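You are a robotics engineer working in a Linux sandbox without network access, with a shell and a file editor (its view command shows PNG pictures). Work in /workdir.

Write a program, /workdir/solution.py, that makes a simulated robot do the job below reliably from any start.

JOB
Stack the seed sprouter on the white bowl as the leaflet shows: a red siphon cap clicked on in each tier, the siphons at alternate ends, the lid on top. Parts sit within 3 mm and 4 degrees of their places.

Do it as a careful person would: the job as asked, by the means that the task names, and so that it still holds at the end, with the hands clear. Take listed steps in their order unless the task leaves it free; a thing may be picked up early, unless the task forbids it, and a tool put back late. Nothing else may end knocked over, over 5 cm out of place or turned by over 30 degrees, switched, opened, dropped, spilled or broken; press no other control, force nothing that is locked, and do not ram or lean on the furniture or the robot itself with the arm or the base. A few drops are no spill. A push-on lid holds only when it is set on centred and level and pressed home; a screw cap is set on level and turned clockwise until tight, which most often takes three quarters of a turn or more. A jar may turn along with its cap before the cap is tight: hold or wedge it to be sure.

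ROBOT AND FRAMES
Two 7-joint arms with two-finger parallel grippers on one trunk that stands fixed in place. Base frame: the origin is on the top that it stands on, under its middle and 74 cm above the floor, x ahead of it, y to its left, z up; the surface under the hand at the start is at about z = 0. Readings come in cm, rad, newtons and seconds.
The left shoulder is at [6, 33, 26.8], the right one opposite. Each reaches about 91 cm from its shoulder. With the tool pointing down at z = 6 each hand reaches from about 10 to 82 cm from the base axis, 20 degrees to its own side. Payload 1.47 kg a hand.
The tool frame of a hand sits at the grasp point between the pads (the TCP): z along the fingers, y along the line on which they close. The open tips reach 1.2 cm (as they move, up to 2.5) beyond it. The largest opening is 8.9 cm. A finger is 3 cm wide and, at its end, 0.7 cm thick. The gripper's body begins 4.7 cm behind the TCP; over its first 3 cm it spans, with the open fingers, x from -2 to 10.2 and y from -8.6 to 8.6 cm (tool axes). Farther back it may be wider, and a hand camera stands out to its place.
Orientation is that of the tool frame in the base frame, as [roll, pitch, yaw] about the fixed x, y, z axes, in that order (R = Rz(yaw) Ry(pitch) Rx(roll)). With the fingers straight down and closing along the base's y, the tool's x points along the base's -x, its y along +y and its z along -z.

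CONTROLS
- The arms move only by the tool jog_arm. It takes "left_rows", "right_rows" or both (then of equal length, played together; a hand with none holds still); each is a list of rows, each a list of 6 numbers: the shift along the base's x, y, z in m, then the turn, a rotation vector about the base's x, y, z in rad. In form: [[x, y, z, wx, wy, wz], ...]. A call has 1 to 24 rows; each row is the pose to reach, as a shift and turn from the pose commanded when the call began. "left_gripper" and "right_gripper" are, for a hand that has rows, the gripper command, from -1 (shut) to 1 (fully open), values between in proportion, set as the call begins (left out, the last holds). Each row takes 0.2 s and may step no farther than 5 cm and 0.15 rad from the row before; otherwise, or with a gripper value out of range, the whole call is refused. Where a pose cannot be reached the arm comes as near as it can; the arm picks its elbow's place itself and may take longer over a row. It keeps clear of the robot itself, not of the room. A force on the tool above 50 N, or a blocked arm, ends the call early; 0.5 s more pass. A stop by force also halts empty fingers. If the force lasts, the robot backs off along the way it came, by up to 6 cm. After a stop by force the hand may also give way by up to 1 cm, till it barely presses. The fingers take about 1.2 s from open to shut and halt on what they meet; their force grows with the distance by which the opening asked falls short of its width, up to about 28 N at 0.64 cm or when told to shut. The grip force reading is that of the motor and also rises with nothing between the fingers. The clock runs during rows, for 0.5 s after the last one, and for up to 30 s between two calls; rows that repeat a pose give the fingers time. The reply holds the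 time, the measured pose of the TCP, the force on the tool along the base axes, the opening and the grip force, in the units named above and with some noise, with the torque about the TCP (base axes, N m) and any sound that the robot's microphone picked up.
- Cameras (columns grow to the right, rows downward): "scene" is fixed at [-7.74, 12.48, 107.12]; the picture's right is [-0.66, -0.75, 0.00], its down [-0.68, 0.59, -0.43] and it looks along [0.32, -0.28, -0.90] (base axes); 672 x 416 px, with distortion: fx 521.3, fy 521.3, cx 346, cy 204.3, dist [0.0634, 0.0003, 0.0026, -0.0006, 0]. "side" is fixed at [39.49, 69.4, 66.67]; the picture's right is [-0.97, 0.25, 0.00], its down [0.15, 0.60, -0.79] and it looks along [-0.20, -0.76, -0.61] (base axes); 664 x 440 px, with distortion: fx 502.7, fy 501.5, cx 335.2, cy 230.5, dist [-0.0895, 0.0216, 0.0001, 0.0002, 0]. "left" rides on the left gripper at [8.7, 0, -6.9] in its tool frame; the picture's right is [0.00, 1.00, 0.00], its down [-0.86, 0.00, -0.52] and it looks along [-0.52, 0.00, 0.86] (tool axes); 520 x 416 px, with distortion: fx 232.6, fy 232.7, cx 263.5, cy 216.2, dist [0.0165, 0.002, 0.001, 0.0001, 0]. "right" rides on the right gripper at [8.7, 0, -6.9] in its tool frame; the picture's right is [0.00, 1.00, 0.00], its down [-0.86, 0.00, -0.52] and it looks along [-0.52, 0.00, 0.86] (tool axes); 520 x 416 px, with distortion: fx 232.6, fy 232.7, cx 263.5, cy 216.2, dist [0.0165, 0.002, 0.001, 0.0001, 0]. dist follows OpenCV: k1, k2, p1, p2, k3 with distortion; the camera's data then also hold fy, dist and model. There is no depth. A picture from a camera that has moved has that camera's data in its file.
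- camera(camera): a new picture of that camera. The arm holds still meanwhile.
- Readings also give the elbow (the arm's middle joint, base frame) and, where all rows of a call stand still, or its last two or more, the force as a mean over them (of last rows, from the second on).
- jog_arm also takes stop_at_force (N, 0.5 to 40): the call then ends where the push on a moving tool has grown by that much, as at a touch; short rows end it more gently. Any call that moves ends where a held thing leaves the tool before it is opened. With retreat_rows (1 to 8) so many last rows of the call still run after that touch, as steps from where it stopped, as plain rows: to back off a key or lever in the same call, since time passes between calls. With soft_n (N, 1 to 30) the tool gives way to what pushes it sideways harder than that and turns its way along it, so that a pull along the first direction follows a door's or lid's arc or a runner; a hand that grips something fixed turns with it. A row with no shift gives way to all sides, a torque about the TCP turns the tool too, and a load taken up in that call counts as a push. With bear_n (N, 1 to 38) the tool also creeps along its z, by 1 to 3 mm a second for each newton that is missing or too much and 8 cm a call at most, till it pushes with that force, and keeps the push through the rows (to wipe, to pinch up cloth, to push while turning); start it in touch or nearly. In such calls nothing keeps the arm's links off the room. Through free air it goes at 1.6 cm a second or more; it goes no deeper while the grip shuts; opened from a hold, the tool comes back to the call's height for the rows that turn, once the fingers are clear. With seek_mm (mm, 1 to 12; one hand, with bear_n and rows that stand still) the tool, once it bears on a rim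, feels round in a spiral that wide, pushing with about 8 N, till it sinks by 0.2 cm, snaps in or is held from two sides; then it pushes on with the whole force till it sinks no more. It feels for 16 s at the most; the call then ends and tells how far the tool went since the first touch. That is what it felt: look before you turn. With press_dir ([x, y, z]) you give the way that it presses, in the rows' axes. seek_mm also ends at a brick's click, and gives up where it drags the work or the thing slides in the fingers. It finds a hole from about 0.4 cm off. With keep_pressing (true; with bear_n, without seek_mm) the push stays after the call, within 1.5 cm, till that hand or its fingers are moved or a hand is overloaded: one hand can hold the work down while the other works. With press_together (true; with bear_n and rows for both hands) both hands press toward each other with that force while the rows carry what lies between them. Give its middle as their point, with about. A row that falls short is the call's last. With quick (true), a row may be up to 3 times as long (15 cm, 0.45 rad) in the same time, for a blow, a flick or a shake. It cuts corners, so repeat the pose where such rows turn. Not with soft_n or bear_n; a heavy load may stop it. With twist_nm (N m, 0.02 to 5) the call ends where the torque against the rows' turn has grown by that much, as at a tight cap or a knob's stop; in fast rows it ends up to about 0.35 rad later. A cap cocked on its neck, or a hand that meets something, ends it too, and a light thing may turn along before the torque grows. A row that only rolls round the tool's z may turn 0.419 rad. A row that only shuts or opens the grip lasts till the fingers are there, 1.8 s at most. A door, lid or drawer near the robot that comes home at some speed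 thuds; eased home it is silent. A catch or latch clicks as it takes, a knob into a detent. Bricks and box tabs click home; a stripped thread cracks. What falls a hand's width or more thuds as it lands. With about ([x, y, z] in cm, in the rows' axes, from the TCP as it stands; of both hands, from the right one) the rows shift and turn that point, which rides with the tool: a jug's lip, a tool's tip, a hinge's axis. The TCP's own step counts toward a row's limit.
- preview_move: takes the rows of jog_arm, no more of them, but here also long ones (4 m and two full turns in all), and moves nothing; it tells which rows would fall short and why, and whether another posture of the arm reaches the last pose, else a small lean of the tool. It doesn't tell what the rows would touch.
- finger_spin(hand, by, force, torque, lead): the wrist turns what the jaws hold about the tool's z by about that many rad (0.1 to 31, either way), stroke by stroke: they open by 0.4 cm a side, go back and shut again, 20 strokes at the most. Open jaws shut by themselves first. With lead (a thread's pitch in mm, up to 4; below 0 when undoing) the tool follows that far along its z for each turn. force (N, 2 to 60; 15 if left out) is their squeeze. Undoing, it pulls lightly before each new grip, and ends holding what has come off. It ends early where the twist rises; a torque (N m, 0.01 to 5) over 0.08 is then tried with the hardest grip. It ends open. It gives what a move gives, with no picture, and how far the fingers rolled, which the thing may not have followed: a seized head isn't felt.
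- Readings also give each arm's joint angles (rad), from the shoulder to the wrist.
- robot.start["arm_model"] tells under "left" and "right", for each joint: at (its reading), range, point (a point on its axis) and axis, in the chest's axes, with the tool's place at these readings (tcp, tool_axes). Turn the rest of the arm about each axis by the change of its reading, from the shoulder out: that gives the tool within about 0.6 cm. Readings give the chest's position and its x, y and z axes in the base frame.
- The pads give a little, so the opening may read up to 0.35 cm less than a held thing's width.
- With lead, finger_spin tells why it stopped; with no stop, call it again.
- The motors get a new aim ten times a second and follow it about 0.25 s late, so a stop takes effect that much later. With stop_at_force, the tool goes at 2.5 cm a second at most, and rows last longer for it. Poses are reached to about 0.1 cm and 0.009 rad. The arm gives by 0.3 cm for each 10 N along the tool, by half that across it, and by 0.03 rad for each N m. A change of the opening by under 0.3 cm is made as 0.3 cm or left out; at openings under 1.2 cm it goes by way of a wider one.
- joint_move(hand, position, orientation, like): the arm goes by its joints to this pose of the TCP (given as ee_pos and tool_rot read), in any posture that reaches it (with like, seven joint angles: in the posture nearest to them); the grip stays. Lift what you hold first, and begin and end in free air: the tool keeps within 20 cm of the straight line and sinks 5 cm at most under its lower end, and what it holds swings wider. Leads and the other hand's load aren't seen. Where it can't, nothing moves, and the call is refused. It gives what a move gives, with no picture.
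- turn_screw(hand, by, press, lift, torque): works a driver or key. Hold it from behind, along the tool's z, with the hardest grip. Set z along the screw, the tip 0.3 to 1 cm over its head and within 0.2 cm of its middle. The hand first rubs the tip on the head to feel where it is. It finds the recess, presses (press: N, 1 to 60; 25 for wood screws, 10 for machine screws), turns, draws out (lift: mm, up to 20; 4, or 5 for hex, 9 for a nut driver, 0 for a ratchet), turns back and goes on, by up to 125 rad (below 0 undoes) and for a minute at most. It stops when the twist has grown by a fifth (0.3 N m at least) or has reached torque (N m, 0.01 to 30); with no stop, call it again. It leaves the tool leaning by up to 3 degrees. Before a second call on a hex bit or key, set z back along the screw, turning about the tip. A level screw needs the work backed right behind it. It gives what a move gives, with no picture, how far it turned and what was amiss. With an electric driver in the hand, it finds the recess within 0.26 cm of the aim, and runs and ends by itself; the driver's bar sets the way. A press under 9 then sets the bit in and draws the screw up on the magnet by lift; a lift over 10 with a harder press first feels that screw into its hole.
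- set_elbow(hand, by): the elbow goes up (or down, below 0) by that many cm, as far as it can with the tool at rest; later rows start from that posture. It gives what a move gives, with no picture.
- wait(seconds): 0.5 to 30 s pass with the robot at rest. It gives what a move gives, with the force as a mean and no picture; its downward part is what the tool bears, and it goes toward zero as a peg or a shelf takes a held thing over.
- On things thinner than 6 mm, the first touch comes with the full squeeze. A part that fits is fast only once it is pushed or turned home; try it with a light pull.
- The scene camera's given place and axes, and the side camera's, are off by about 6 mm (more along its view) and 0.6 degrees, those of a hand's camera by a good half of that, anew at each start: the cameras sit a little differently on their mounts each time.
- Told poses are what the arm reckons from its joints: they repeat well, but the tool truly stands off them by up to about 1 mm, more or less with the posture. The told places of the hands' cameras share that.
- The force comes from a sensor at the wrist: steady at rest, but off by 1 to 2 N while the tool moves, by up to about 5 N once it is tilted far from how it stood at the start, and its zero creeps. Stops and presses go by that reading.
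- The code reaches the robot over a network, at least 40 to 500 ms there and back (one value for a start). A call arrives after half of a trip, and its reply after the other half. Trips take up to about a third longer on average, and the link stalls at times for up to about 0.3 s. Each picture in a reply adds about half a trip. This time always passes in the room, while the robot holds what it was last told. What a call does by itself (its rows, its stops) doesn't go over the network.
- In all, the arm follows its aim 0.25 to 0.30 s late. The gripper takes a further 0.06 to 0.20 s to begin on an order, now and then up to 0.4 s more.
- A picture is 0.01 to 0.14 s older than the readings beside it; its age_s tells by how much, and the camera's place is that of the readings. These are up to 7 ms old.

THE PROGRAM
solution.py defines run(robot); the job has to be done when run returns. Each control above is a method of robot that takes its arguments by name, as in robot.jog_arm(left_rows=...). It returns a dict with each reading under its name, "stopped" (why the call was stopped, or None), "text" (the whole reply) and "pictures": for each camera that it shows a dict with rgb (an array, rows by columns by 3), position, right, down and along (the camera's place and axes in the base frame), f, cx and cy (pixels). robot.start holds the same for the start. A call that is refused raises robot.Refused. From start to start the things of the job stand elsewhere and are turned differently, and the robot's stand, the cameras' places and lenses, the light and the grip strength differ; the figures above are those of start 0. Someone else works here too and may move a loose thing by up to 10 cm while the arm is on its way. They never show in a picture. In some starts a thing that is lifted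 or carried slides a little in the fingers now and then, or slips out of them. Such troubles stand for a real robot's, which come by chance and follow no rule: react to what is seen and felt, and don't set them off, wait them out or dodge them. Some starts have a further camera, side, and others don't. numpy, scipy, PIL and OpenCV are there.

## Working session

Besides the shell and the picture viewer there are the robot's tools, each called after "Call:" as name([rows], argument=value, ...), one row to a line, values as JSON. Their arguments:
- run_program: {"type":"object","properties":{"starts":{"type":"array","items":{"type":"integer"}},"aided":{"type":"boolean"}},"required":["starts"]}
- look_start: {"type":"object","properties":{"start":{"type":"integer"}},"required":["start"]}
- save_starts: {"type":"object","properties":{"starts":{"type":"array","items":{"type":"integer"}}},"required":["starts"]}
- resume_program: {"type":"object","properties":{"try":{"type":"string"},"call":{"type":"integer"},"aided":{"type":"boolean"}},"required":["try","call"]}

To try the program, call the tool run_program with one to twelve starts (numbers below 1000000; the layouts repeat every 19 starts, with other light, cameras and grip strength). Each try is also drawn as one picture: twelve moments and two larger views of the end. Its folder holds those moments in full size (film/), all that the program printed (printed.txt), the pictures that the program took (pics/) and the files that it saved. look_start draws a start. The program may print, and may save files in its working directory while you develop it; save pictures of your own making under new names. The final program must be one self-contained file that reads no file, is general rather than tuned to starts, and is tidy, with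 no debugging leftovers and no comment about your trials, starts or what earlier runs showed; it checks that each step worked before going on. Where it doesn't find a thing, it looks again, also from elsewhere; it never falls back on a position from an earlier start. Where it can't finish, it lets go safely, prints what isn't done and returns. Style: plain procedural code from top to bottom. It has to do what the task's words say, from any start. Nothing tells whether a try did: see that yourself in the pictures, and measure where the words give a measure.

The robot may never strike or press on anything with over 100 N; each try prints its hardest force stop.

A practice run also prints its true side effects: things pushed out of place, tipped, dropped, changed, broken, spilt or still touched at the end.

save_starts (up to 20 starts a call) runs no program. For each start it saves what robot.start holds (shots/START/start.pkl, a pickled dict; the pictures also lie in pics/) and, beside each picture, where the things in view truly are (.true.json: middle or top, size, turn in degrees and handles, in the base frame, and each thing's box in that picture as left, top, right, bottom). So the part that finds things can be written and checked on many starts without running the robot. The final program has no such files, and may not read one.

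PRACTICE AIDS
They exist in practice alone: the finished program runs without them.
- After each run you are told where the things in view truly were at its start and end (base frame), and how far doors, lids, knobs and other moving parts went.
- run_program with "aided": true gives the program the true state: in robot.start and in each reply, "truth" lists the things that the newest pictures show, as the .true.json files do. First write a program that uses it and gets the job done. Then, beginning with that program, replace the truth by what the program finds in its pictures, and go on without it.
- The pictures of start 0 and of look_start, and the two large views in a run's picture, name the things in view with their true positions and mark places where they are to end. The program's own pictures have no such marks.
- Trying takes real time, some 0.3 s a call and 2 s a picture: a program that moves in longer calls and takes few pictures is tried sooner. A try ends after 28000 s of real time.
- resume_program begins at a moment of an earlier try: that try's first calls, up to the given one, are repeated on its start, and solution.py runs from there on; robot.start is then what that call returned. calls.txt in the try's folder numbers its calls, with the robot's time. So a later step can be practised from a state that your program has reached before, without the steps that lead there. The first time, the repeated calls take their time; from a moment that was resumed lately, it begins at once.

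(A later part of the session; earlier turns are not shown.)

View /workdir/v/m.png

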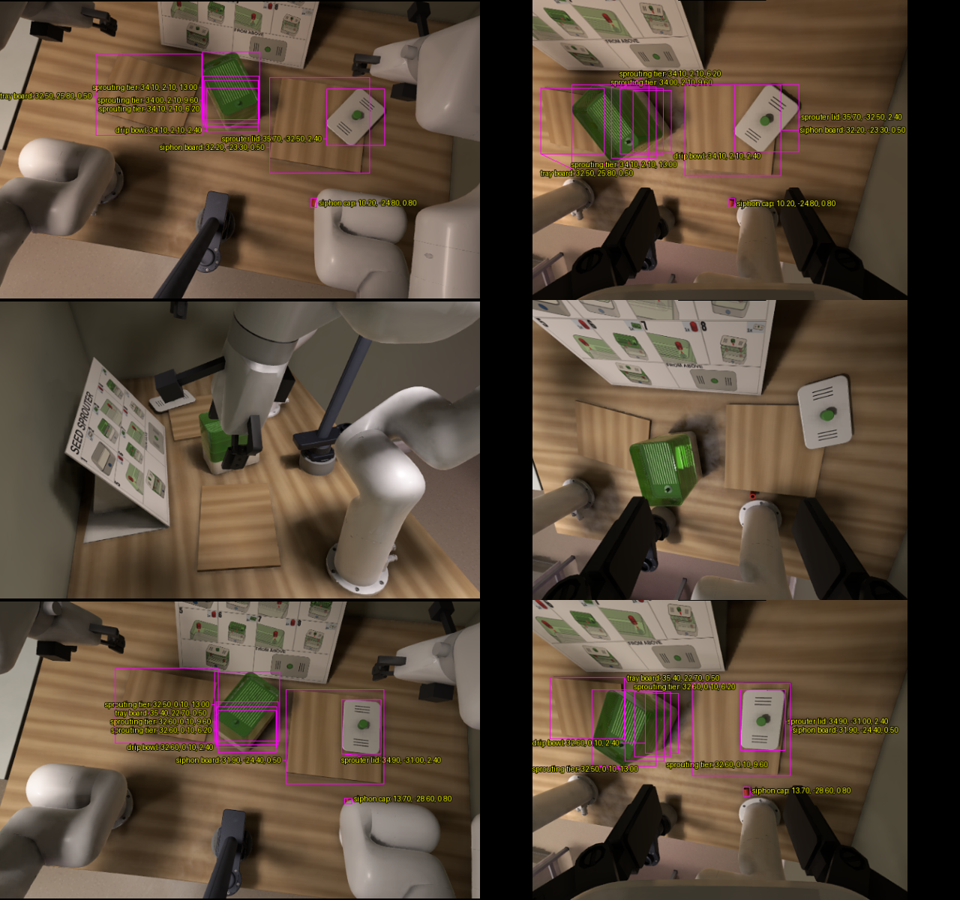

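```bash
cd /workdir; cp -r src /tmp/src_044; cat ex_fault.py; cat build.py; cat dev_pic.py
```

```text
# ---- fault injection (development only)
_F = {}
def _plan_faults():
    if _F: return
    seed = int(abs(np.sum(state['robot'].start['left_ee_pos']) * 1000 + np.sum(state['robot'].start['right_ee_pos']) * 7777)) % 100000
    rng = np.random.default_rng(seed)
    _F.update(rng=rng, done=set(), count=0)
    _F['drop'] = {('tier', int(rng.integers(3))): rng.choice(['hover', 'transit', 'over', 'lean']),
                  ('lid', 3): rng.choice(['lift', 'transit', 'lean', 'over']),
                  ('cap', int(rng.integers(1, 4))): rng.choice(['transit', 'look'])}
    log('FAULTS', _F['drop'])
def _due(hand, phase):
    _plan_faults()
    load = state['load'][hand]
    if load is None: return False
    key = (load['kind'], state['level'])
    return key not in _F['done'] and _F['drop'].get(key) == phase and (key[0] != 'cap' or _F.get('seating'))
def _drop(hand, phase):
    if not _due(hand, phase): return
    _F['done'].add((state['load'][hand]['kind'], state['level']))
    log('FAULT drop', state['load'][hand]['kind'], phase, held(hand)['p'])
    call('jog_arm', **{hand + '_rows': [[0.0] * 6], hand + '_gripper': float(2 * (opening(hand) + 1.3) / WIDE - 1)})
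    call('jog_arm', **{hand + '_rows': [[0.0] * 6], hand + '_gripper': -1.0})
    log('   after drop', opening(hand))
_rise = rise
def rise(hand, by, pace=1.5):
    r = _rise(hand, by, pace)
    if by == 1.0: _drop(hand, 'lift')
    return r
_joint_line = joint_line
def joint_line(hand, line):
    if _due(hand, 'hover'): _drop(hand, 'hover')
    if _due(hand, 'transit') and len(line) > 8:
        k = int(len(line) * _F['rng'].uniform(0.3, 0.8))
        if not _joint_line(hand, line[:k + 1]): return False
        _drop(hand, 'transit')
        return _joint_line(hand, line[k:])
    return _joint_line(hand, line)
_find_stack = find_stack
def find_stack(view):
    r = _find_stack(view)
    _drop(view['name'], 'look')
    return r
_check_load = check_load
def check_load(hand, view):
    r = _check_load(hand, view)
    _drop(hand, 'over')
    return r
_settle = settle
def settle(hand, p, R):
    r = _settle(hand, p, R)
    if _F.get('nesting') == 2: _drop(hand, 'low')
    return r
_bring = bring_to_stack
def bring_to_stack(hand):
    _plan_faults()
    _F['seating'] = True; _F['nesting'] = 1
    seat = _bring(hand)
    _F['seating'] = False; _F['nesting'] = 2
    key = ('aim', state['level'])
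    if seat is not None and seat['kind'] == 'cap' and key not in _F['done']:
        _F['done'].add(key)
        a = _F['rng'].uniform(0, 6.28); d = _F['rng'].uniform(0.05, 0.25)
        seat['p'] = seat['p'] + d * np.array([np.cos(a), np.sin(a), 0])
        log('FAULT aim', d, np.degrees(a))
    return seat
_let_go = let_go
def let_go(hand):
    _F['nesting'] = 0
    return _let_go(hand)
_take = take
def take(item, plan):
    _F['nesting'] = 0
    return _take(item, plan)
_grips = tray_grips
def tray_grips(item):
    _plan_faults()
    options = _grips(item)
    key = (item['kind'], state['level'])
    if _F['drop'].get(key) == 'lean' and _F.setdefault('leans', {}).get(key, 0) < 2:
        _F['leans'][key] = _F['leans'].get(key, 0) + 1
        log('FAULT lean')
        return [o for o in options if abs(o['load']['R'][0, 2]) > 0.2]
    return options
import sys,glob,re
mode=sys.argv[1]
parts=[open(f).read().rstrip('\n') for f in sorted(glob.glob('/workdir/src/[a-z]_*.py'))]
text='\n\n\n'.join(parts)+'\n'
if mode=='dev':
    for f in sys.argv[2:]: text+='\n\n'+open(f).read()
    text+=open('/workdir/dev_wrap.py').read()
else:
    text=''.join(l for l in text.splitlines(True) if not l.lstrip().startswith('log('))
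compile(text,'solution.py','exec')
open('/workdir/solution.py','w').write(text)
print(mode,len(text.splitlines()),'lines')
from dev_tape import *
ims=[]
for a in sys.argv[1:]:
    r,n=a.split(':'); run=load_run(r); n=min(run['shots'],key=lambda k:abs(k-int(n))); v=get_view(run,n)
    im=draw(v,S=1,gain=1.4,mask=False); cv2.putText(im,f'{r}:{n}',(5,15),0,0.5,(0,255,255),1); ims.append(im)
    print(r,n,[(t['name'][:10],t['centre'],t['yaw'],t['tilt']) for t in run['shots'][n]['truth'] or [] if 'cap' in t['name']],pose(v['name'])[0],opening(v['name']))
while len(ims)%2: ims.append(ims[0]*0)
cv2.imwrite('v/p.png',np.vstack([np.hstack(ims[k:k+2]) for k in range(0,len(ims),2)]))
```

```bash
cd /workdir; ls; wc -l src/*.py; diff -r src /tmp/src_044 && echo same; cat build.py
```

```text
build.py
dev_audit.py
dev_balls.py
dev_c7.py
dev_c8.py
dev_cam.py
dev_capdrops.py
dev_carry.py
dev_cov.py
dev_drift.py
dev_ends.py
dev_ends2.py
dev_ends3.py
dev_env.py
dev_fit0.py
dev_foot.py
dev_h1.py
dev_h2.py
dev_h3.py
dev_held.py
dev_kin.py
dev_l2.py
dev_leaf.py
dev_leaf2.py
dev_like.py
dev_list.py
dev_log.sh
dev_m.py
dev_near.py
dev_pic.py
dev_plan.py
dev_rand.py
dev_reach.py
dev_ref.py
dev_rel.py
dev_retry.py
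dev_set.py
dev_show.py
dev_slips.py
dev_sph.py
dev_sub.py
dev_sum.py
dev_swing.py
dev_swing2.py
dev_swing3.py
dev_t1.py
dev_tape.py
dev_v1.py
dev_v2.py
dev_v3.py
dev_wrap.py
dev_x.py
ends.pkl
ex1.py
ex10.py
ex11.py
ex2.py
ex3.py
ex4.py
ex5.py
ex6.py
ex7.py
ex8.py
ex9.py
ex_fault.py
ex_up.py
lib0.py
lib1.py
lib2.py
pics
runs
shots
solution.py
src
start0
v
  131 src/a_head.py
  460 src/b_motion.py
  428 src/c_vision.py
  294 src/d_look.py
  348 src/e_handle.py
  284 src/f_caps.py
   85 src/g_run.py
 2030 total
same
import sys,glob,re
mode=sys.argv[1]
parts=[open(f).read().rstrip('\n') for f in sorted(glob.glob('/workdir/src/[a-z]_*.py'))]
text='\n\n\n'.join(parts)+'\n'
if mode=='dev':
    for f in sys.argv[2:]: text+='\n\n'+open(f).read()
    text+=open('/workdir/dev_wrap.py').read()
else:
    text=''.join(l for l in text.splitlines(True) if not l.lstrip().startswith('log('))
compile(text,'solution.py','exec')
open('/workdir/solution.py','w').write(text)
print(mode,len(text.splitlines()),'lines')
```

```bash
cd /workdir; cat src/a_head.py src/g_run.py src/e_handle.py
```

```text
"""Stack the seed sprouter on its bowl in the leaflet's order: tier, cap, tier, cap, tier, cap, lid.

Lengths are in cm, forces in N.  A thing is a dict with its kind, its place p and its axes R.
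The origin of a bowl or tier is the middle of its rim, with x toward the (first) siphon; that of
the lid is the middle of its upper face; that of a cap is its middle, with z toward its shut end.
"""
import cv2
import numpy as np
from scipy.ndimage import gaussian_filter1d, map_coordinates
from scipy.optimize import least_squares
from scipy.spatial.distance import cdist
from scipy.spatial.transform import Rotation

# ---------------------------------------------------------------- the parts

HALF_LENGTH, HALF_WIDTH, CORNER = 7.5, 5.0, 1.6
WALL = 0.28
BOWL_HEIGHT = 4.8
TIER_RISE = 3.4             # from rim to rim in the stack
FOOT = 0.6                  # how far a tier or the lid reaches into the rim below it
LID_PLATE = 0.3
KNOB_RADIUS, KNOB_HEIGHT = 1.1, 2.0
CAP_RADIUS, CAP_HALF = 0.85, 1.1
SPIGOT = np.array([4.85, 0.0, -3.2])     # the cap's seat in a tier
BOARD = 0.9
LEAFLET_HALF, LEAFLET_SLOPE, LEAFLET_HEIGHT = 21.0, 13.5, 26.5
LEAFLET_DEPTH = 19.3        # with its stand, which reaches nearly to the back wall
SHELF_DEPTH, SHELF_HEIGHT = 22.5, 72.0      # on that wall, with room to spare; its brackets slope down to the wall
COLOUR = {"bowl": "white", "tier": "green", "lid": "white", "cap": "red"}
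# How far a standing thing's place (cm) and turn (rad) may be off a rough sighting.
STANDING = {"bowl": (3, 3, 0.05, 1e-3, 1e-3, 0.2), "tier": (3, 3, 0.5, 0.01, 0.01, 0.2),
            "lid": (3, 3, 0.7, 0.1, 0.1, 0.2)}
# The same for a held thing, along and about the tool's axes.
SLIDE = {"tier": (0.4, 0.05, 0.3, 0.01, 0.06, 0.005), "lid": (0.3, 0.1, 0.2, 0.005, 0.05, 0.05),
         "cap": (0.15, 0.04, 0.15, 0.001, 0.001, 0.001)}
OPEN_GAP = {"tier": 2.5, "lid": 4.2, "cap": 3.2}
HELD_GAP = {"tier": (0.12, 0.6), "lid": (1.5, 2.7), "cap": (1.3, 2.95)}
# Where to aim, off the measured seat, as long as a part does not go in.
NUDGES = ((0, 0), (0, 0), (0.14, 0.12), (-0.14, -0.12), (0.14, -0.12), (-0.14, 0.12))
DEPTH = {"bowl": BOWL_HEIGHT, "tier": TIER_RISE + FOOT, "lid": LID_PLATE + FOOT}

# ---------------------------------------------------------------- the robot

HANDS = ("right", "left")
MIRROR = {"left": -1.0, "right": 1.0}
SHOULDER = {"left": np.array([6.0, 33.0, 26.8]), "right": np.array([6.0, -33.0, 26.8])}
LINKS = np.array([[0, 0, 0], [0, 0, 0], [0, 0, 29.3], [5.25, 0, 0], [-7.75, 0, 34.25], [0, 0, 0], [-7.6, 0, 9.7]])
JOINT_MIN = np.array([-3.05, -1.4, -1.6, 0.45, -2.1, 0.0, -3.05])
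JOINT_MAX = np.array([3.05, 2.05, 1.6, 3.159, 2.1, 3.10, 3.05])
JOINT_SPARE = np.array([0.25, 0.35, 0.25, 0.14, 0.2, 0.15, 0.25])
SELF_ROOM = 3.6             # the robot keeps this far from its own links
FOOT_ROOM = 8.4             # and a hand this far from the axis of either arm's foot
LOW_SLACK = 0.6             # low over the table its finger tips may come nearer by this much
# Balls that fill the right arm (the left one mirrors it): link, place in the link's frame, radius.
ARM_BALLS = np.array([
    (0, 0, 0, -28.8, 5.0), (0, 0, 0, -22, 4.8), (0, 0, 0, -17, 4.6), (0, 0, 0, -12, 4.6), (0, 0, 0, -6, 4.8),
    (0, 0, 0, 0, 5), (1, 0, 7.5, 0, 5), (1, 0, 7.5, 6, 4.6), (1, 0, 7.5, 12, 5), (1, 0, 0, 12, 5),
    (1, 0, 0, 18, 4.6), (2, 2, 0, -6, 5), (2, 2.5, 0.5, -1, 7.5), (3, 0, -7.5, 0, 4.8), (3, -7.75, -7.5, 7.75, 4.8),
    (3, -7.75, 0, 8, 4.8), (3, -7.75, 0, 14, 4.2), (4, 0, 0, -15, 4.2), (4, 0, -3, -10, 3.6), (4, 0, -7, -5, 3.4),
    (4, 0, -7, 0, 4), (5, 0, 0, 0, 4.2), (5, 0, 3, 0, 4), (5, -7.6, 0, -3, 4.6), (5, -7.6, 0, 4, 4.2)])
# The post between the arms, as balls in the base frame.
POST_BALLS = np.array([(0, 0, 0, 6), (5, 0, 9, 4.5), (0, 0, 9, 4.5), (-7, 0, 9, 4.5)]
                      + [(-0.255 * (z - 10), 0, z, 3) for z in range(14, 75, 4)])
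CAMERA_PLACE = np.array([8.66, 0.0, -6.88])         # in the tool frame
CAMERA_SLANT = 31.1
CAMERA_ALONG = np.array([-np.sin(np.radians(CAMERA_SLANT)), 0.0, np.cos(np.radians(CAMERA_SLANT))])
CAMERA_DOWN = np.cross(CAMERA_ALONG, [0.0, 1.0, 0.0])
MOUNT_DOUBT = np.array([0.25, 0.25, 0.5, 0.005, 0.005, 0.005])
ARM_DOUBT = 0.04            # how far the tool may stand off its told place
LOOKOUT = np.array([0.0, -0.95, 0.0, 2.42, 0.2, 1.42, 0.0])
PARKED = np.array([0.0, -0.7, 0.0, 1.7, 0.0, 2.0, 0.0])
BLUR = 0.25                 # pixels
WIDE = 8.9
PAD_HALF = 1.5
LEANS = (-40, -30, -15, 0, 15, 30, 45, 50, 60)      # of the tool, in degrees, at which it can work on the table
DETOUR = 15.0               # the cost of a grip with which a thing has to be set down and taken again
SAFE_HEIGHT = 5.6           # over all that lies loose on the table
STACK_ROOM = 2.2            # kept round the stack on the way, since a held part may slide lower
LOW_HEIGHT = 3.3            # over the loose caps; a cap is carried no higher than it has to be
UP = np.array([0.0, 0.0, 1.0])

# What the program knows: the newest readings, the cameras' corrections and the things on the table.
state = {}


def turn(axis, degrees):
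    return Rotation.from_euler(axis, degrees, degrees=True).as_matrix()


def unit(v):
    return v / np.maximum(np.linalg.norm(v, axis=-1, keepdims=True), 1e-9)


def heading_of(v):
    return np.degrees(np.arctan2(v[1], v[0]))


def yaw_of(R):
    return heading_of(R[:, 0])


def tilt_of(R):
    return np.degrees(np.arccos(np.clip(R[2, 2], -1, 1)))


def angle_between(A, B):
    return np.degrees(Rotation.from_matrix(A @ B.T).magnitude())


def wrap(degrees):
    return (degrees + 180) % 360 - 180


def thing(kind, p, R):
    return {"kind": kind, "p": np.array(p, float), "R": np.array(R, float)}


def tool_axes(yaw, lean=0.0):
    """Fingers down, camera toward yaw; a lean above 0 raises the camera's side."""
    return turn("z", yaw) @ turn("y", -lean) @ np.diag([1.0, -1.0, -1.0])


def tip_reach(gap):
    """How far the finger tips stand beyond the TCP at this opening."""
    return np.sqrt(5.5 ** 2 - (gap / 2 - 0.9) ** 2) - 3.0


def other(hand):
    return "left" if hand == "right" else "right"


# ---------------------------------------------------------------- the job

def look_again(kind, attempt):
    """After a failed step: put down what is held and find everything anew; tells whether the step is done after all."""
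    for hand in HANDS:
        put_back(hand)
    if kind == "cap":
        check_cap()
    elif kind is not None and check_top(kind, attempt, max(HANDS, key=busy_penalty)):
        return True
    if attempt % 4 == 3 or not survey():
        survey(thorough=True)
    if state["astray"] is not None:
        astray = state["astray"]
        for item in obstacles():
            if item["kind"] == kind and np.linalg.norm((item["p"] - astray["p"])[:2]) < (2 if kind == "cap" else 7):
                forget(item)
        if kind == "lid":
            state["lid"] = astray
        else:
            state[kind + "s"].append(astray)
    return False


def succeeds(action, *arguments):
    """An action has also failed where the robot refuses a call, or where a picture holds too little to compute with."""
    try:
        return action(*arguments)
    except (state["robot"].Refused, ValueError) as trouble:
        print("An action was broken off:", trouble)
        return False


def persist(step, kind, tries):
    """Try a step till it is seen to have worked."""
    for attempt in range(tries):
        log("STEP", step.__name__, attempt, "level", state["level"])
        if succeeds(step, attempt) or succeeds(look_again, kind, attempt):
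            state["astray"] = None
            return True
    return False


def get_ready(attempt):
    """Find the parts, learn how the hand cameras sit, and see which way round the bowl stands."""
    if attempt == 0 and not survey():
        return False
    for hand in HANDS:
        if state["bowl"] is None or not (state["mount"][hand].any() or calibrate(hand)):
            return False
    log("dot", state["dot"])
    if state["dot"] < 0:
        state["bowl"]["R"] = state["bowl"]["R"] @ turn("z", 180)
    return True


def withdraw(hand):
    """Set down what the hand may still hold and take it clear of the work."""
    put_back(hand)
    return go_to(hand, LOOKOUT)


def run(robot):
    state.update(
        robot=robot, read=dict(robot.start), heard="", load={hand: None for hand in HANDS}, taken=None,
        # the cameras: the wood's colour in each, and how each sits off its told place
        wood={}, mount={hand: np.zeros(6) for hand in HANDS},
        # the things; astray is one that lies unseated on the stack, places are where tiers and lid have stood
        bowl=None, leaflet=None, lid=None, tiers=[], caps=[], astray=None, places=[],
        # the stack: tiers on it, caps clicked home, a cap on the top spigot, its axis, the side of its blue dot
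        level=0, clicked=0, capped=False, plumb=None, dot=0.0,
        # grips and postures that did not work
        failed=[], unreached={hand: [] for hand in HANDS})
    # Till the walls are seen, the arms go no farther out than they stand at the start.
    centres, radii = robot_balls("right", joints("right"), WIDE)[:2]
    state.update(front=62.0, side=min(-47.0, (centres[0, :, 1] - radii).min() - 0.5))
    steps = [("finding the parts", get_ready, None, 5)]
    for number in (1, 2, 3):
        steps += [(f"tier {number}", stack_tier, "tier", 8), (f"the cap of tier {number}", fit_siphon, "cap", 12)]
    steps.append(("the lid", close_lid, "lid", 8))
    while steps and persist(*steps[0][1:]):
        steps.pop(0)
    for hand in sorted(HANDS, key=busy_penalty):
        succeeds(withdraw, hand)
    print("Not done: " + ", ".join(step[0] for step in steps) + "." if steps else "The sprouter is stacked.")
# ---------------------------------------------------------------- taking and putting down

def holding(hand):
    load = state["load"][hand]
    return load is not None and HELD_GAP[load["kind"]][0] < opening(hand) < HELD_GAP[load["kind"]][1]


def tool_for(item, load):
    """The tool pose at which a thing that sits so in the hand has this pose."""
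    R = item["R"] @ load["R"].T
    return item["p"] - R @ load["p"], R


def grip(item, p, R, gap, cost=0.0):
    """The option of taking a thing, and nothing with it, at this tool pose; one like a failed grip costs more."""
    between = ground_grid(-1.4, 1.5, -gap / 2, gap / 2, 0.2, tip_reach(gap) - 0.2) @ R.T + p
    if any(distance_to(near, between).min() < 0 for near in obstacles([item]) if np.linalg.norm(near["p"] - p) < 13):
        cost = np.inf
    for place, axes, blocked_at in state["failed"]:
        if np.linalg.norm(place - item["p"]) < 2.0:
            alike = abs(axes[:, 1] @ R[:, 1]) > 0.9
            if blocked_at is None:
                cost += alike * (1.0 + 1.5 * (angle_between(axes, R) < 15))
            elif lowest(p, R, gap) < blocked_at + 0.05:
                cost += 3.0 + 3.0 * alike
    # Next to an arm's foot a leaning hand comes in aslant.
    cramped = min(np.linalg.norm((item["p"] - top)[:2]) for top in SHOULDER.values()) < 11.5
    load, way = in_tool(p, R, item), UP - cramped * R[:, 2] * [1, 1, 0]
    route = [(p, R), hover_over(p, R, gap, load, way=way)]
    return {"cost": cost, "load": load, "gap": gap, "approach": way, "route": route}


def forget(item):
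    state["tiers"] = [tier for tier in state["tiers"] if tier is not item]
    state["caps"] = [cap for cap in state["caps"] if cap is not item]
    state["lid"] = None if state["lid"] is item else state["lid"]


def squared(load):
    """How a thing sits in the hand once the pads have drawn it to their middle and turned it flat to them."""
    R = load["R"]
    if load["kind"] == "tier":
        k = np.abs(R[1, :2]).argmax()
        normal = R[:, k] * np.sign(R[1, k])
        touched = -np.sign(load["p"][1]) * normal * ([HALF_LENGTH, HALF_WIDTH][k] - WALL / 2)
        twist = np.cross(normal, [0, 1, 0])
    else:
        touched = R[:, 2] * (load["kind"] == "lid")
        twist = np.cross(R[:, 2], unit(R[:, 2] * ([0, 1, 0] if abs(R[1, 2]) > 0.7 else [1, 0, 1])))
    rotation = Rotation.from_rotvec(twist).as_matrix()
    return thing(load["kind"], (load["p"] + touched) * [1, 0, 1] - rotation @ touched, rotation @ R)


def firmness(middle, axis):
    """How well the pads cover a cap with this middle and axis in the tool frame, from 0 to 1."""
    points = middle[..., None, :] + np.linspace(-CAP_HALF, CAP_HALF, 23)[:, None] * axis
    by_ends = 0.5 * (abs(axis[1]) > 0.7)
    depth = np.minimum(PAD_HALF - np.abs(points[..., 0]), tip_reach(2 * CAP_RADIUS) + by_ends - points[..., 2])
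    return np.clip(depth / 0.4, 0, 1).mean(-1)


def take(item, plan):
    """From the pose over a thing: go down, shut the fingers on it and lift it."""
    hand, way = plan["hand"], plan["approach"]
    p, R = tool_for(item, plan["load"])
    short = lower(hand, p, R, way=way) if settle(hand, p + way * (pose(hand)[0][2] - p[2]), R) else 9.0
    now = in_tool(*pose(hand), item)
    blocked = short > 0.3 and not (item["kind"] == "cap" and short < 1.2 and firmness(now["p"], now["R"][:, 2]) > 0.14)
    blocked_at = lowest(*pose(hand), opening(hand)) if blocked else None
    if short > 0.08:
        rise(hand, 0.1)
    if not blocked:
        set_gap(hand, 0)
        state["load"][hand] = squared(in_tool(*pose(hand), item))
        log("   shut", opening(hand), force(hand), state["load"][hand]["p"])
    if holding(hand):
        forget(item)
        state["taken"] = item
    else:
        state["failed"].append((item["p"], R, blocked_at))
    jog(hand, pose(hand)[0] + way * (2.5 if way[:2].any() else 1.0), pace=0.3)
    if holding(hand):
        come_clear(hand)
    return holding(hand)


def clicked():
    return "snap" in state["heard"] or "click" in state["heard"]


def press(hand, newtons):
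    """Press down harder and harder, easing off any side load, till a click is heard or this force is reached."""
    zero, way = force(hand), [np.zeros(3)]
    for _ in range(16):
        push = force(hand) - zero
        if clicked() or push[2] > newtons - 1:
            break
        shift = np.r_[np.clip(0.02 * push[:2], -0.15, 0.15), -np.clip(0.03 * (newtons - push[2]), 0.06, 0.2)]
        if call("jog_arm", **{hand + "_rows": [np.r_[shift / 100, 0, 0, 0].tolist()] * 2})["stopped"]:
            return
        way.append(way[-1] + shift)
        log("   press", pose(hand)[0], force(hand), state["heard"])
    call("jog_arm", **{hand + "_rows": [np.r_[(step - way[-1]) / 100, 0, 0, 0].tolist() for step in way[::-1]]})


def let_go(hand):
    """Open the fingers a little and draw them straight up."""
    state["load"][hand] = None
    set_gap(hand, max(opening(hand) + 1.0, OPEN_GAP["tier"]))
    rise(hand, 3.5, pace=1.0)


def free_places(kind, spare=()):
    """The places where tiers or the lid once stood, and where there is room for such a thing now."""
    points = corners(kind) * [1, 1, 0] * (2.5 if kind == "cap" else 1) + UP
    return [place for place in state["places"] if (kind != "cap" or place["kind"] == "tier")
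            and all(distance_to(item, placed(place, points)).min() > 0.2 for item in obstacles(spare))]


def put_back(hand):
    """Set down what a hand still holds, as it stood before, on a free place."""
    load = state["load"][hand]
    if holding(hand):
        come_clear(hand)
        options = []
        for place in free_places(load["kind"]):
            for yaw in range(0, 360, 30 if load["kind"] == "cap" else 180):
                if load["kind"] == "cap":
                    R = turn("z", yaw) @ state["taken"]["R"]
                    goal = thing("cap", place["p"] + UP * cap_height(R[2, 2]), R)
                else:
                    goal = thing(load["kind"], place["p"] + UP * DEPTH[load["kind"]], place["R"] @ turn("z", yaw))
                p, R = tool_for(goal, load)
                options.append({"cost": np.linalg.norm(p - pose(hand)[0]) / 30,
                                "route": [(p, R), hover_over(p, R, opening(hand), load)]})
        plan = choose(hand, options, opening(hand), load)
        if plan:
            travel(plan)
        for _ in range(8):
            p, R = pose(hand)
            if not holding(hand) or jog(hand, p - UP * 4, pace=0.2, stop_at_force=3.5):
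                break
    if load is not None:
        let_go(hand)


def check_load(hand, view):
    """See how the held thing sits in the fingers now; it may have slid.

    Of a cap, one picture cannot tell which way it slid, so one that did counts as not held well.
    """
    item, frame = held(hand), pose(hand)
    kind = item["kind"]
    doubt = np.array(SLIDE[kind])
    view = hide({**view, "free": view["near"]}, [state["leaflet"]] * (kind == "lid"))
    seen = fit([view], item, doubt, (6, 3, 2, 2), kind == "cap", frame)
    if kind == "cap":
        log("   cap in hand", in_tool(*frame, seen)["p"] - state["load"][hand]["p"], "found", seen["found"], off_truth(item))
        return seen["found"] > 0.5 and np.linalg.norm(seen["p"] - item["p"]) < 0.3
    if seen["found"] < 0.85:
        slides = [np.array([x, 0, z, 0, pitch, 0]) for x in np.arange(-1.6, 1.7, 0.2) for z in np.arange(-0.6, 1.7, 0.3)
                  for pitch in np.arange(-0.21, 0.22, 0.035)]
        again = fit([view], moved(item, best_change(view, item, slides, frame, False), frame), doubt, frame=frame)
        seen = again if again["found"] > seen["found"] + 0.05 else seen
    log("   in hand", in_tool(*frame, seen)["p"], "shift", in_tool(*frame, seen)["p"] - state["load"][hand]["p"], "turn", np.degrees(Rotation.from_matrix(frame[1].T @ seen["R"] @ item["R"].T @ frame[1]).as_rotvec()), "found", seen["found"], seen["spread"], off_truth(seen))
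    if well_seen(seen):
        state["load"][hand] = in_tool(*frame, seen)
    return well_seen(seen)


def look_pose(R, load):
    """Where, with these tool axes, the camera sees the stack's rim past what the hand holds."""
    top = stack_top()
    ahead, aside = unit(R[:, 0] * [1, 1, 0]), unit(R[:, 1] * [1, 1, 0])
    length, width = np.abs(np.array([ahead, aside]) @ top["R"][:, :2]) @ [HALF_LENGTH, HALF_WIDTH]
    offset = {"tier": (length - 1.5) * ahead + (width - 1.5) * np.sign(load["p"][1]) * aside + UP * 15,
              "cap": (length - 1.5) * ahead + UP * 15, "lid": 2.0 * ahead + UP * 21}[load["kind"]]
    return top["p"] + offset - R @ CAMERA_PLACE, R


def seats(kind):
    """The ways in which the next thing of this kind may sit on the stack."""
    top = stack_top()
    if kind == "tier":
        return [tier_seat(state["level"])]
    if kind == "lid":
        return [thing("lid", top["p"] + UP * LID_PLATE, top["R"] @ turn("z", yaw)) for yaw in (0, 180)]
    return [thing("cap", placed(top, SPIGOT + UP * CAP_HALF), top["R"] @ turn("z", yaw)) for yaw in range(0, 360, 15)]


def seat_options(load):
    """Routes from a seat on the stack up to the pose for looking at it, for a thing that sits so in the hand."""
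    options = []
    for way, seat in enumerate(seats(load["kind"])):
        p, R = tool_for(seat, load)
        askew = abs(R[:, 1] @ stack_top()["R"][:, 0]) if load["kind"] == "cap" else 0.0
        if askew < 0.3:
            options.append({"cost": 4 * askew, "way": way, "route": [(p, R), (p + UP * 4, R), look_pose(R, load)]})
    return options


def bring_to_stack(hand):
    """Carry the held thing to just over its seat, measuring both on the way; gives the seat, or None."""
    load = state["load"][hand]
    for _ in range(3):
        plan = choose(hand, seat_options(load), opening(hand))
        before = stack_top()["p"]
        if not (plan and travel(plan) and holding(hand) and find_stack(hide(take_picture(hand), [held(hand)]))):
            return None
        if np.linalg.norm(stack_top()["p"] - before) < 1.5:
            break
    seat = seats(load["kind"])[plan["way"]]
    for _ in range(3):
        p, R = tool_for(seat, state["load"][hand])
        over = p + UP * (4.2 if load["kind"] == "cap" else 3.5)
        if jog(hand, np.r_[p[:2], max(pose(hand)[0][2] - 2, over[2])], R, pace=1.2) or not settle(hand, over, R):
            return None
        if not (holding(hand) and check_load(hand, take_picture(hand))):
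            return None
        if np.linalg.norm(tool_for(seat, state["load"][hand])[0] - p) < 0.3:
            return seat
    return None


# ---------------------------------------------------------------- tiers and lid

def tray_grips(item):
    """Ways to hold the lid by its knob, or to pinch a tier's wall; the tool leans only where it has to.

    Best is a long side, 2 cm behind its middle: then the camera looks down inside the front wall and sees a clean rim.
    """
    if item["kind"] == "lid":
        tip, leans = tip_reach(2 * KNOB_RADIUS), (0, 20, -20, 35, -35)
        spots = [(min(abs(swing) / 10, 6), UP * 0.35, yaw + swing)
                 for yaw in (90, -90) for swing in (0, 15, -15, 45, -45, 90)]
    else:
        tip, leans = tip_reach(WALL), (0, 25, -25)
        spots = [(cost, [-ahead * way, side * (HALF_WIDTH - WALL / 2), -2.0], 90 - 90 * way)
                 for ahead, cost in ((2, 0), (4, 1.5), (0, 2), (-2, 2), (-4, 3)) for side in (1, -1) for way in (1, -1)]
        spots += [(3.5, [WALL / 2 - HALF_LENGTH, 0, -2.0], yaw) for yaw in (90, -90)]
    options = []
    for lean in leans:
        for cost, spot, yaw in spots:
            R = tool_axes(yaw, lean)
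            p = spot + UP * PAD_HALF * abs(R[2, 0]) - tip * R[:, 2]
            options.append(grip(item, placed(item, p), item["R"] @ R, OPEN_GAP[item["kind"]], cost + abs(lean) / 4))
    return options


def tray_plan(item, hand):
    """The best grip with which this hand can take a tier or the lid; with one that cannot seat it, it is only moved."""
    options = tray_grips(item)
    onward = [(k, seat["route"]) for k, option in enumerate(options) for seat in seat_options(option["load"])]
    costs = best_postures(hand, [route for _, route in onward], 1.0, None, [item], -0.5)[0]
    for k, option in enumerate(options):
        seating = [cost for (owner, _), cost in zip(onward, costs) if owner == k]
        option["cost"] += busy_penalty(hand) + min([DETOUR] + seating)
    return choose(hand, options, OPEN_GAP[item["kind"]], spare=[item])


def take_tray(item):
    """Pick up a tier or the lid, unless it has been moved since it was inspected; gives the hand that holds it."""
    for _ in range(3):
        plan = cheapest(tray_plan(item, hand) for hand in HANDS) if inspect_tray(item) else None
        log("  grip", plan and (plan["hand"], plan["cost"], plan["load"]["p"], plan["posture"]))
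        if plan is None or not travel(plan):
            break
        set_gap(plan["hand"], plan["gap"])
        before = dict(item)
        shift = measure_tray(take_picture(plan["hand"]), item)
        if shift is not None and shift < 0.5 and angle_between(item["R"], before["R"]) < 4:
            item.update(before)
            if tilt_of(item["R"]) < 2 and item["p"][2] < BOARD + DEPTH[item["kind"]] + 0.5 and plan["cost"] < DETOUR:
                state["places"].append({**item, "p": item["p"] - UP * DEPTH[item["kind"]]})
            return plan["hand"] if take(item, plan) else None
    return None


def nest(hand):
    """Lower the held tier or lid till its foot is inside the rim below, and let go of it.

    Each foot has a little play, which is used to draw the stack plumb over the bowl.
    """
    for nudge in NUDGES:
        seat = bring_to_stack(hand)
        if seat is None:
            return False
        p, R = tool_for(seat, state["load"][hand])
        aim_at = p + [*nudge, 0]
        settle(hand, aim_at + UP * 1.3, R)
        short = lower(hand, aim_at - UP * 0.4, R) - 0.4 if holding(hand) else 0.0
        log("  nest", short, state["read"][hand + "_ft_torque"])
        if not holding(hand):
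            return False
        if -0.3 < short < 0.33:
            drawn = {"p": seat["p"] + UP * short - 0.8 * off_plumb(seat),
                     "R": turn("z", -0.7 * off_heading(seat)) @ seat["R"]}
            settle(hand, *tool_for(drawn, state["load"][hand]))
            log("  pull", off_heading(seat), pose(hand)[0] - p, force(hand))
            let_go(hand)
            return True
        rise(hand, 3.0)
    return False


def on_stack(kind, view):
    """The tier or lid that lies on the stack, if one does, and whether it is seated there."""
    seat = seats(kind)[0]
    seen = fit([view], seat, (1, 1, 0.5, 0.05, 0.05, 0.1), rim_only=True)
    if not well_seen(seen, 0.8):
        rough = find_trays([view], kind, seat["p"][2], box_round(seat, 7), 1)[0]
        again = fit([view], same_way(rough, seat), (2, 2, 1.5, 0.2, 0.2, 0.2), (20, 12, 6, 3, 2, 2))
        seen = again if again["found"] > seen["found"] + 0.05 else seen
    off = in_tool(seat["p"], seat["R"], seen)
    log("  on stack", kind, off["p"], "yaw", yaw_of(off["R"]), "tilt", tilt_of(seen["R"]), "found", seen["found"], seen["spread"], off_truth(seen))
    if not well_seen(seen) or off["p"][2] < -2.0:
        return None, False
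    seated = abs(off["p"][2]) < 0.25 and tilt_of(seen["R"]) < 1.6 and np.linalg.norm(off["p"][:2]) < 1.0
    return seen, seated and (kind == "lid" or spigot_votes(view, seen) > -1)


def check_top(kind, attempt, hand):
    """Look whether the next tier, or the lid, sits on the stack as it should; one that does not is noted as loose."""
    view = look_down(seats(kind)[0]["p"], 18, [hand]) or look_down(seats(kind)[0]["p"], 18)
    seen, seated = on_stack(kind, view) if view else (None, False)
    if seated and kind == "lid":
        log("  lid off plumb", off_plumb(seen), off_heading(seen))
        seated = max(np.linalg.norm(off_plumb(seen)), abs(off_heading(seen)) / 10) < 0.22 + 0.05 * attempt
    state["astray"] = None if seated else seen
    if view and seen is None:
        find_stack(view)
    if seated and kind == "tier":
        state["level"] += 1
        note_stack(seen)
    return seated


def stack_tier(attempt):
    """Stack the next tier; the one nearest to the caps goes first, which makes room for handling them."""
    caps = np.mean([cap["p"] for cap in state["caps"]] or [np.zeros(3)], axis=0)
    tiers = sorted(state["tiers"], key=lambda tier: np.linalg.norm(tier["p"] - caps))
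    hand = take_tray(state["astray"] or tiers[attempt // 2 % len(tiers)]) if tiers else None
    return hand is not None and nest(hand) and check_top("tier", attempt, hand)


def close_lid(attempt):
    hand = take_tray(state["lid"]) if state["lid"] else None
    return hand is not None and nest(hand) and check_top("lid", attempt, hand)
```

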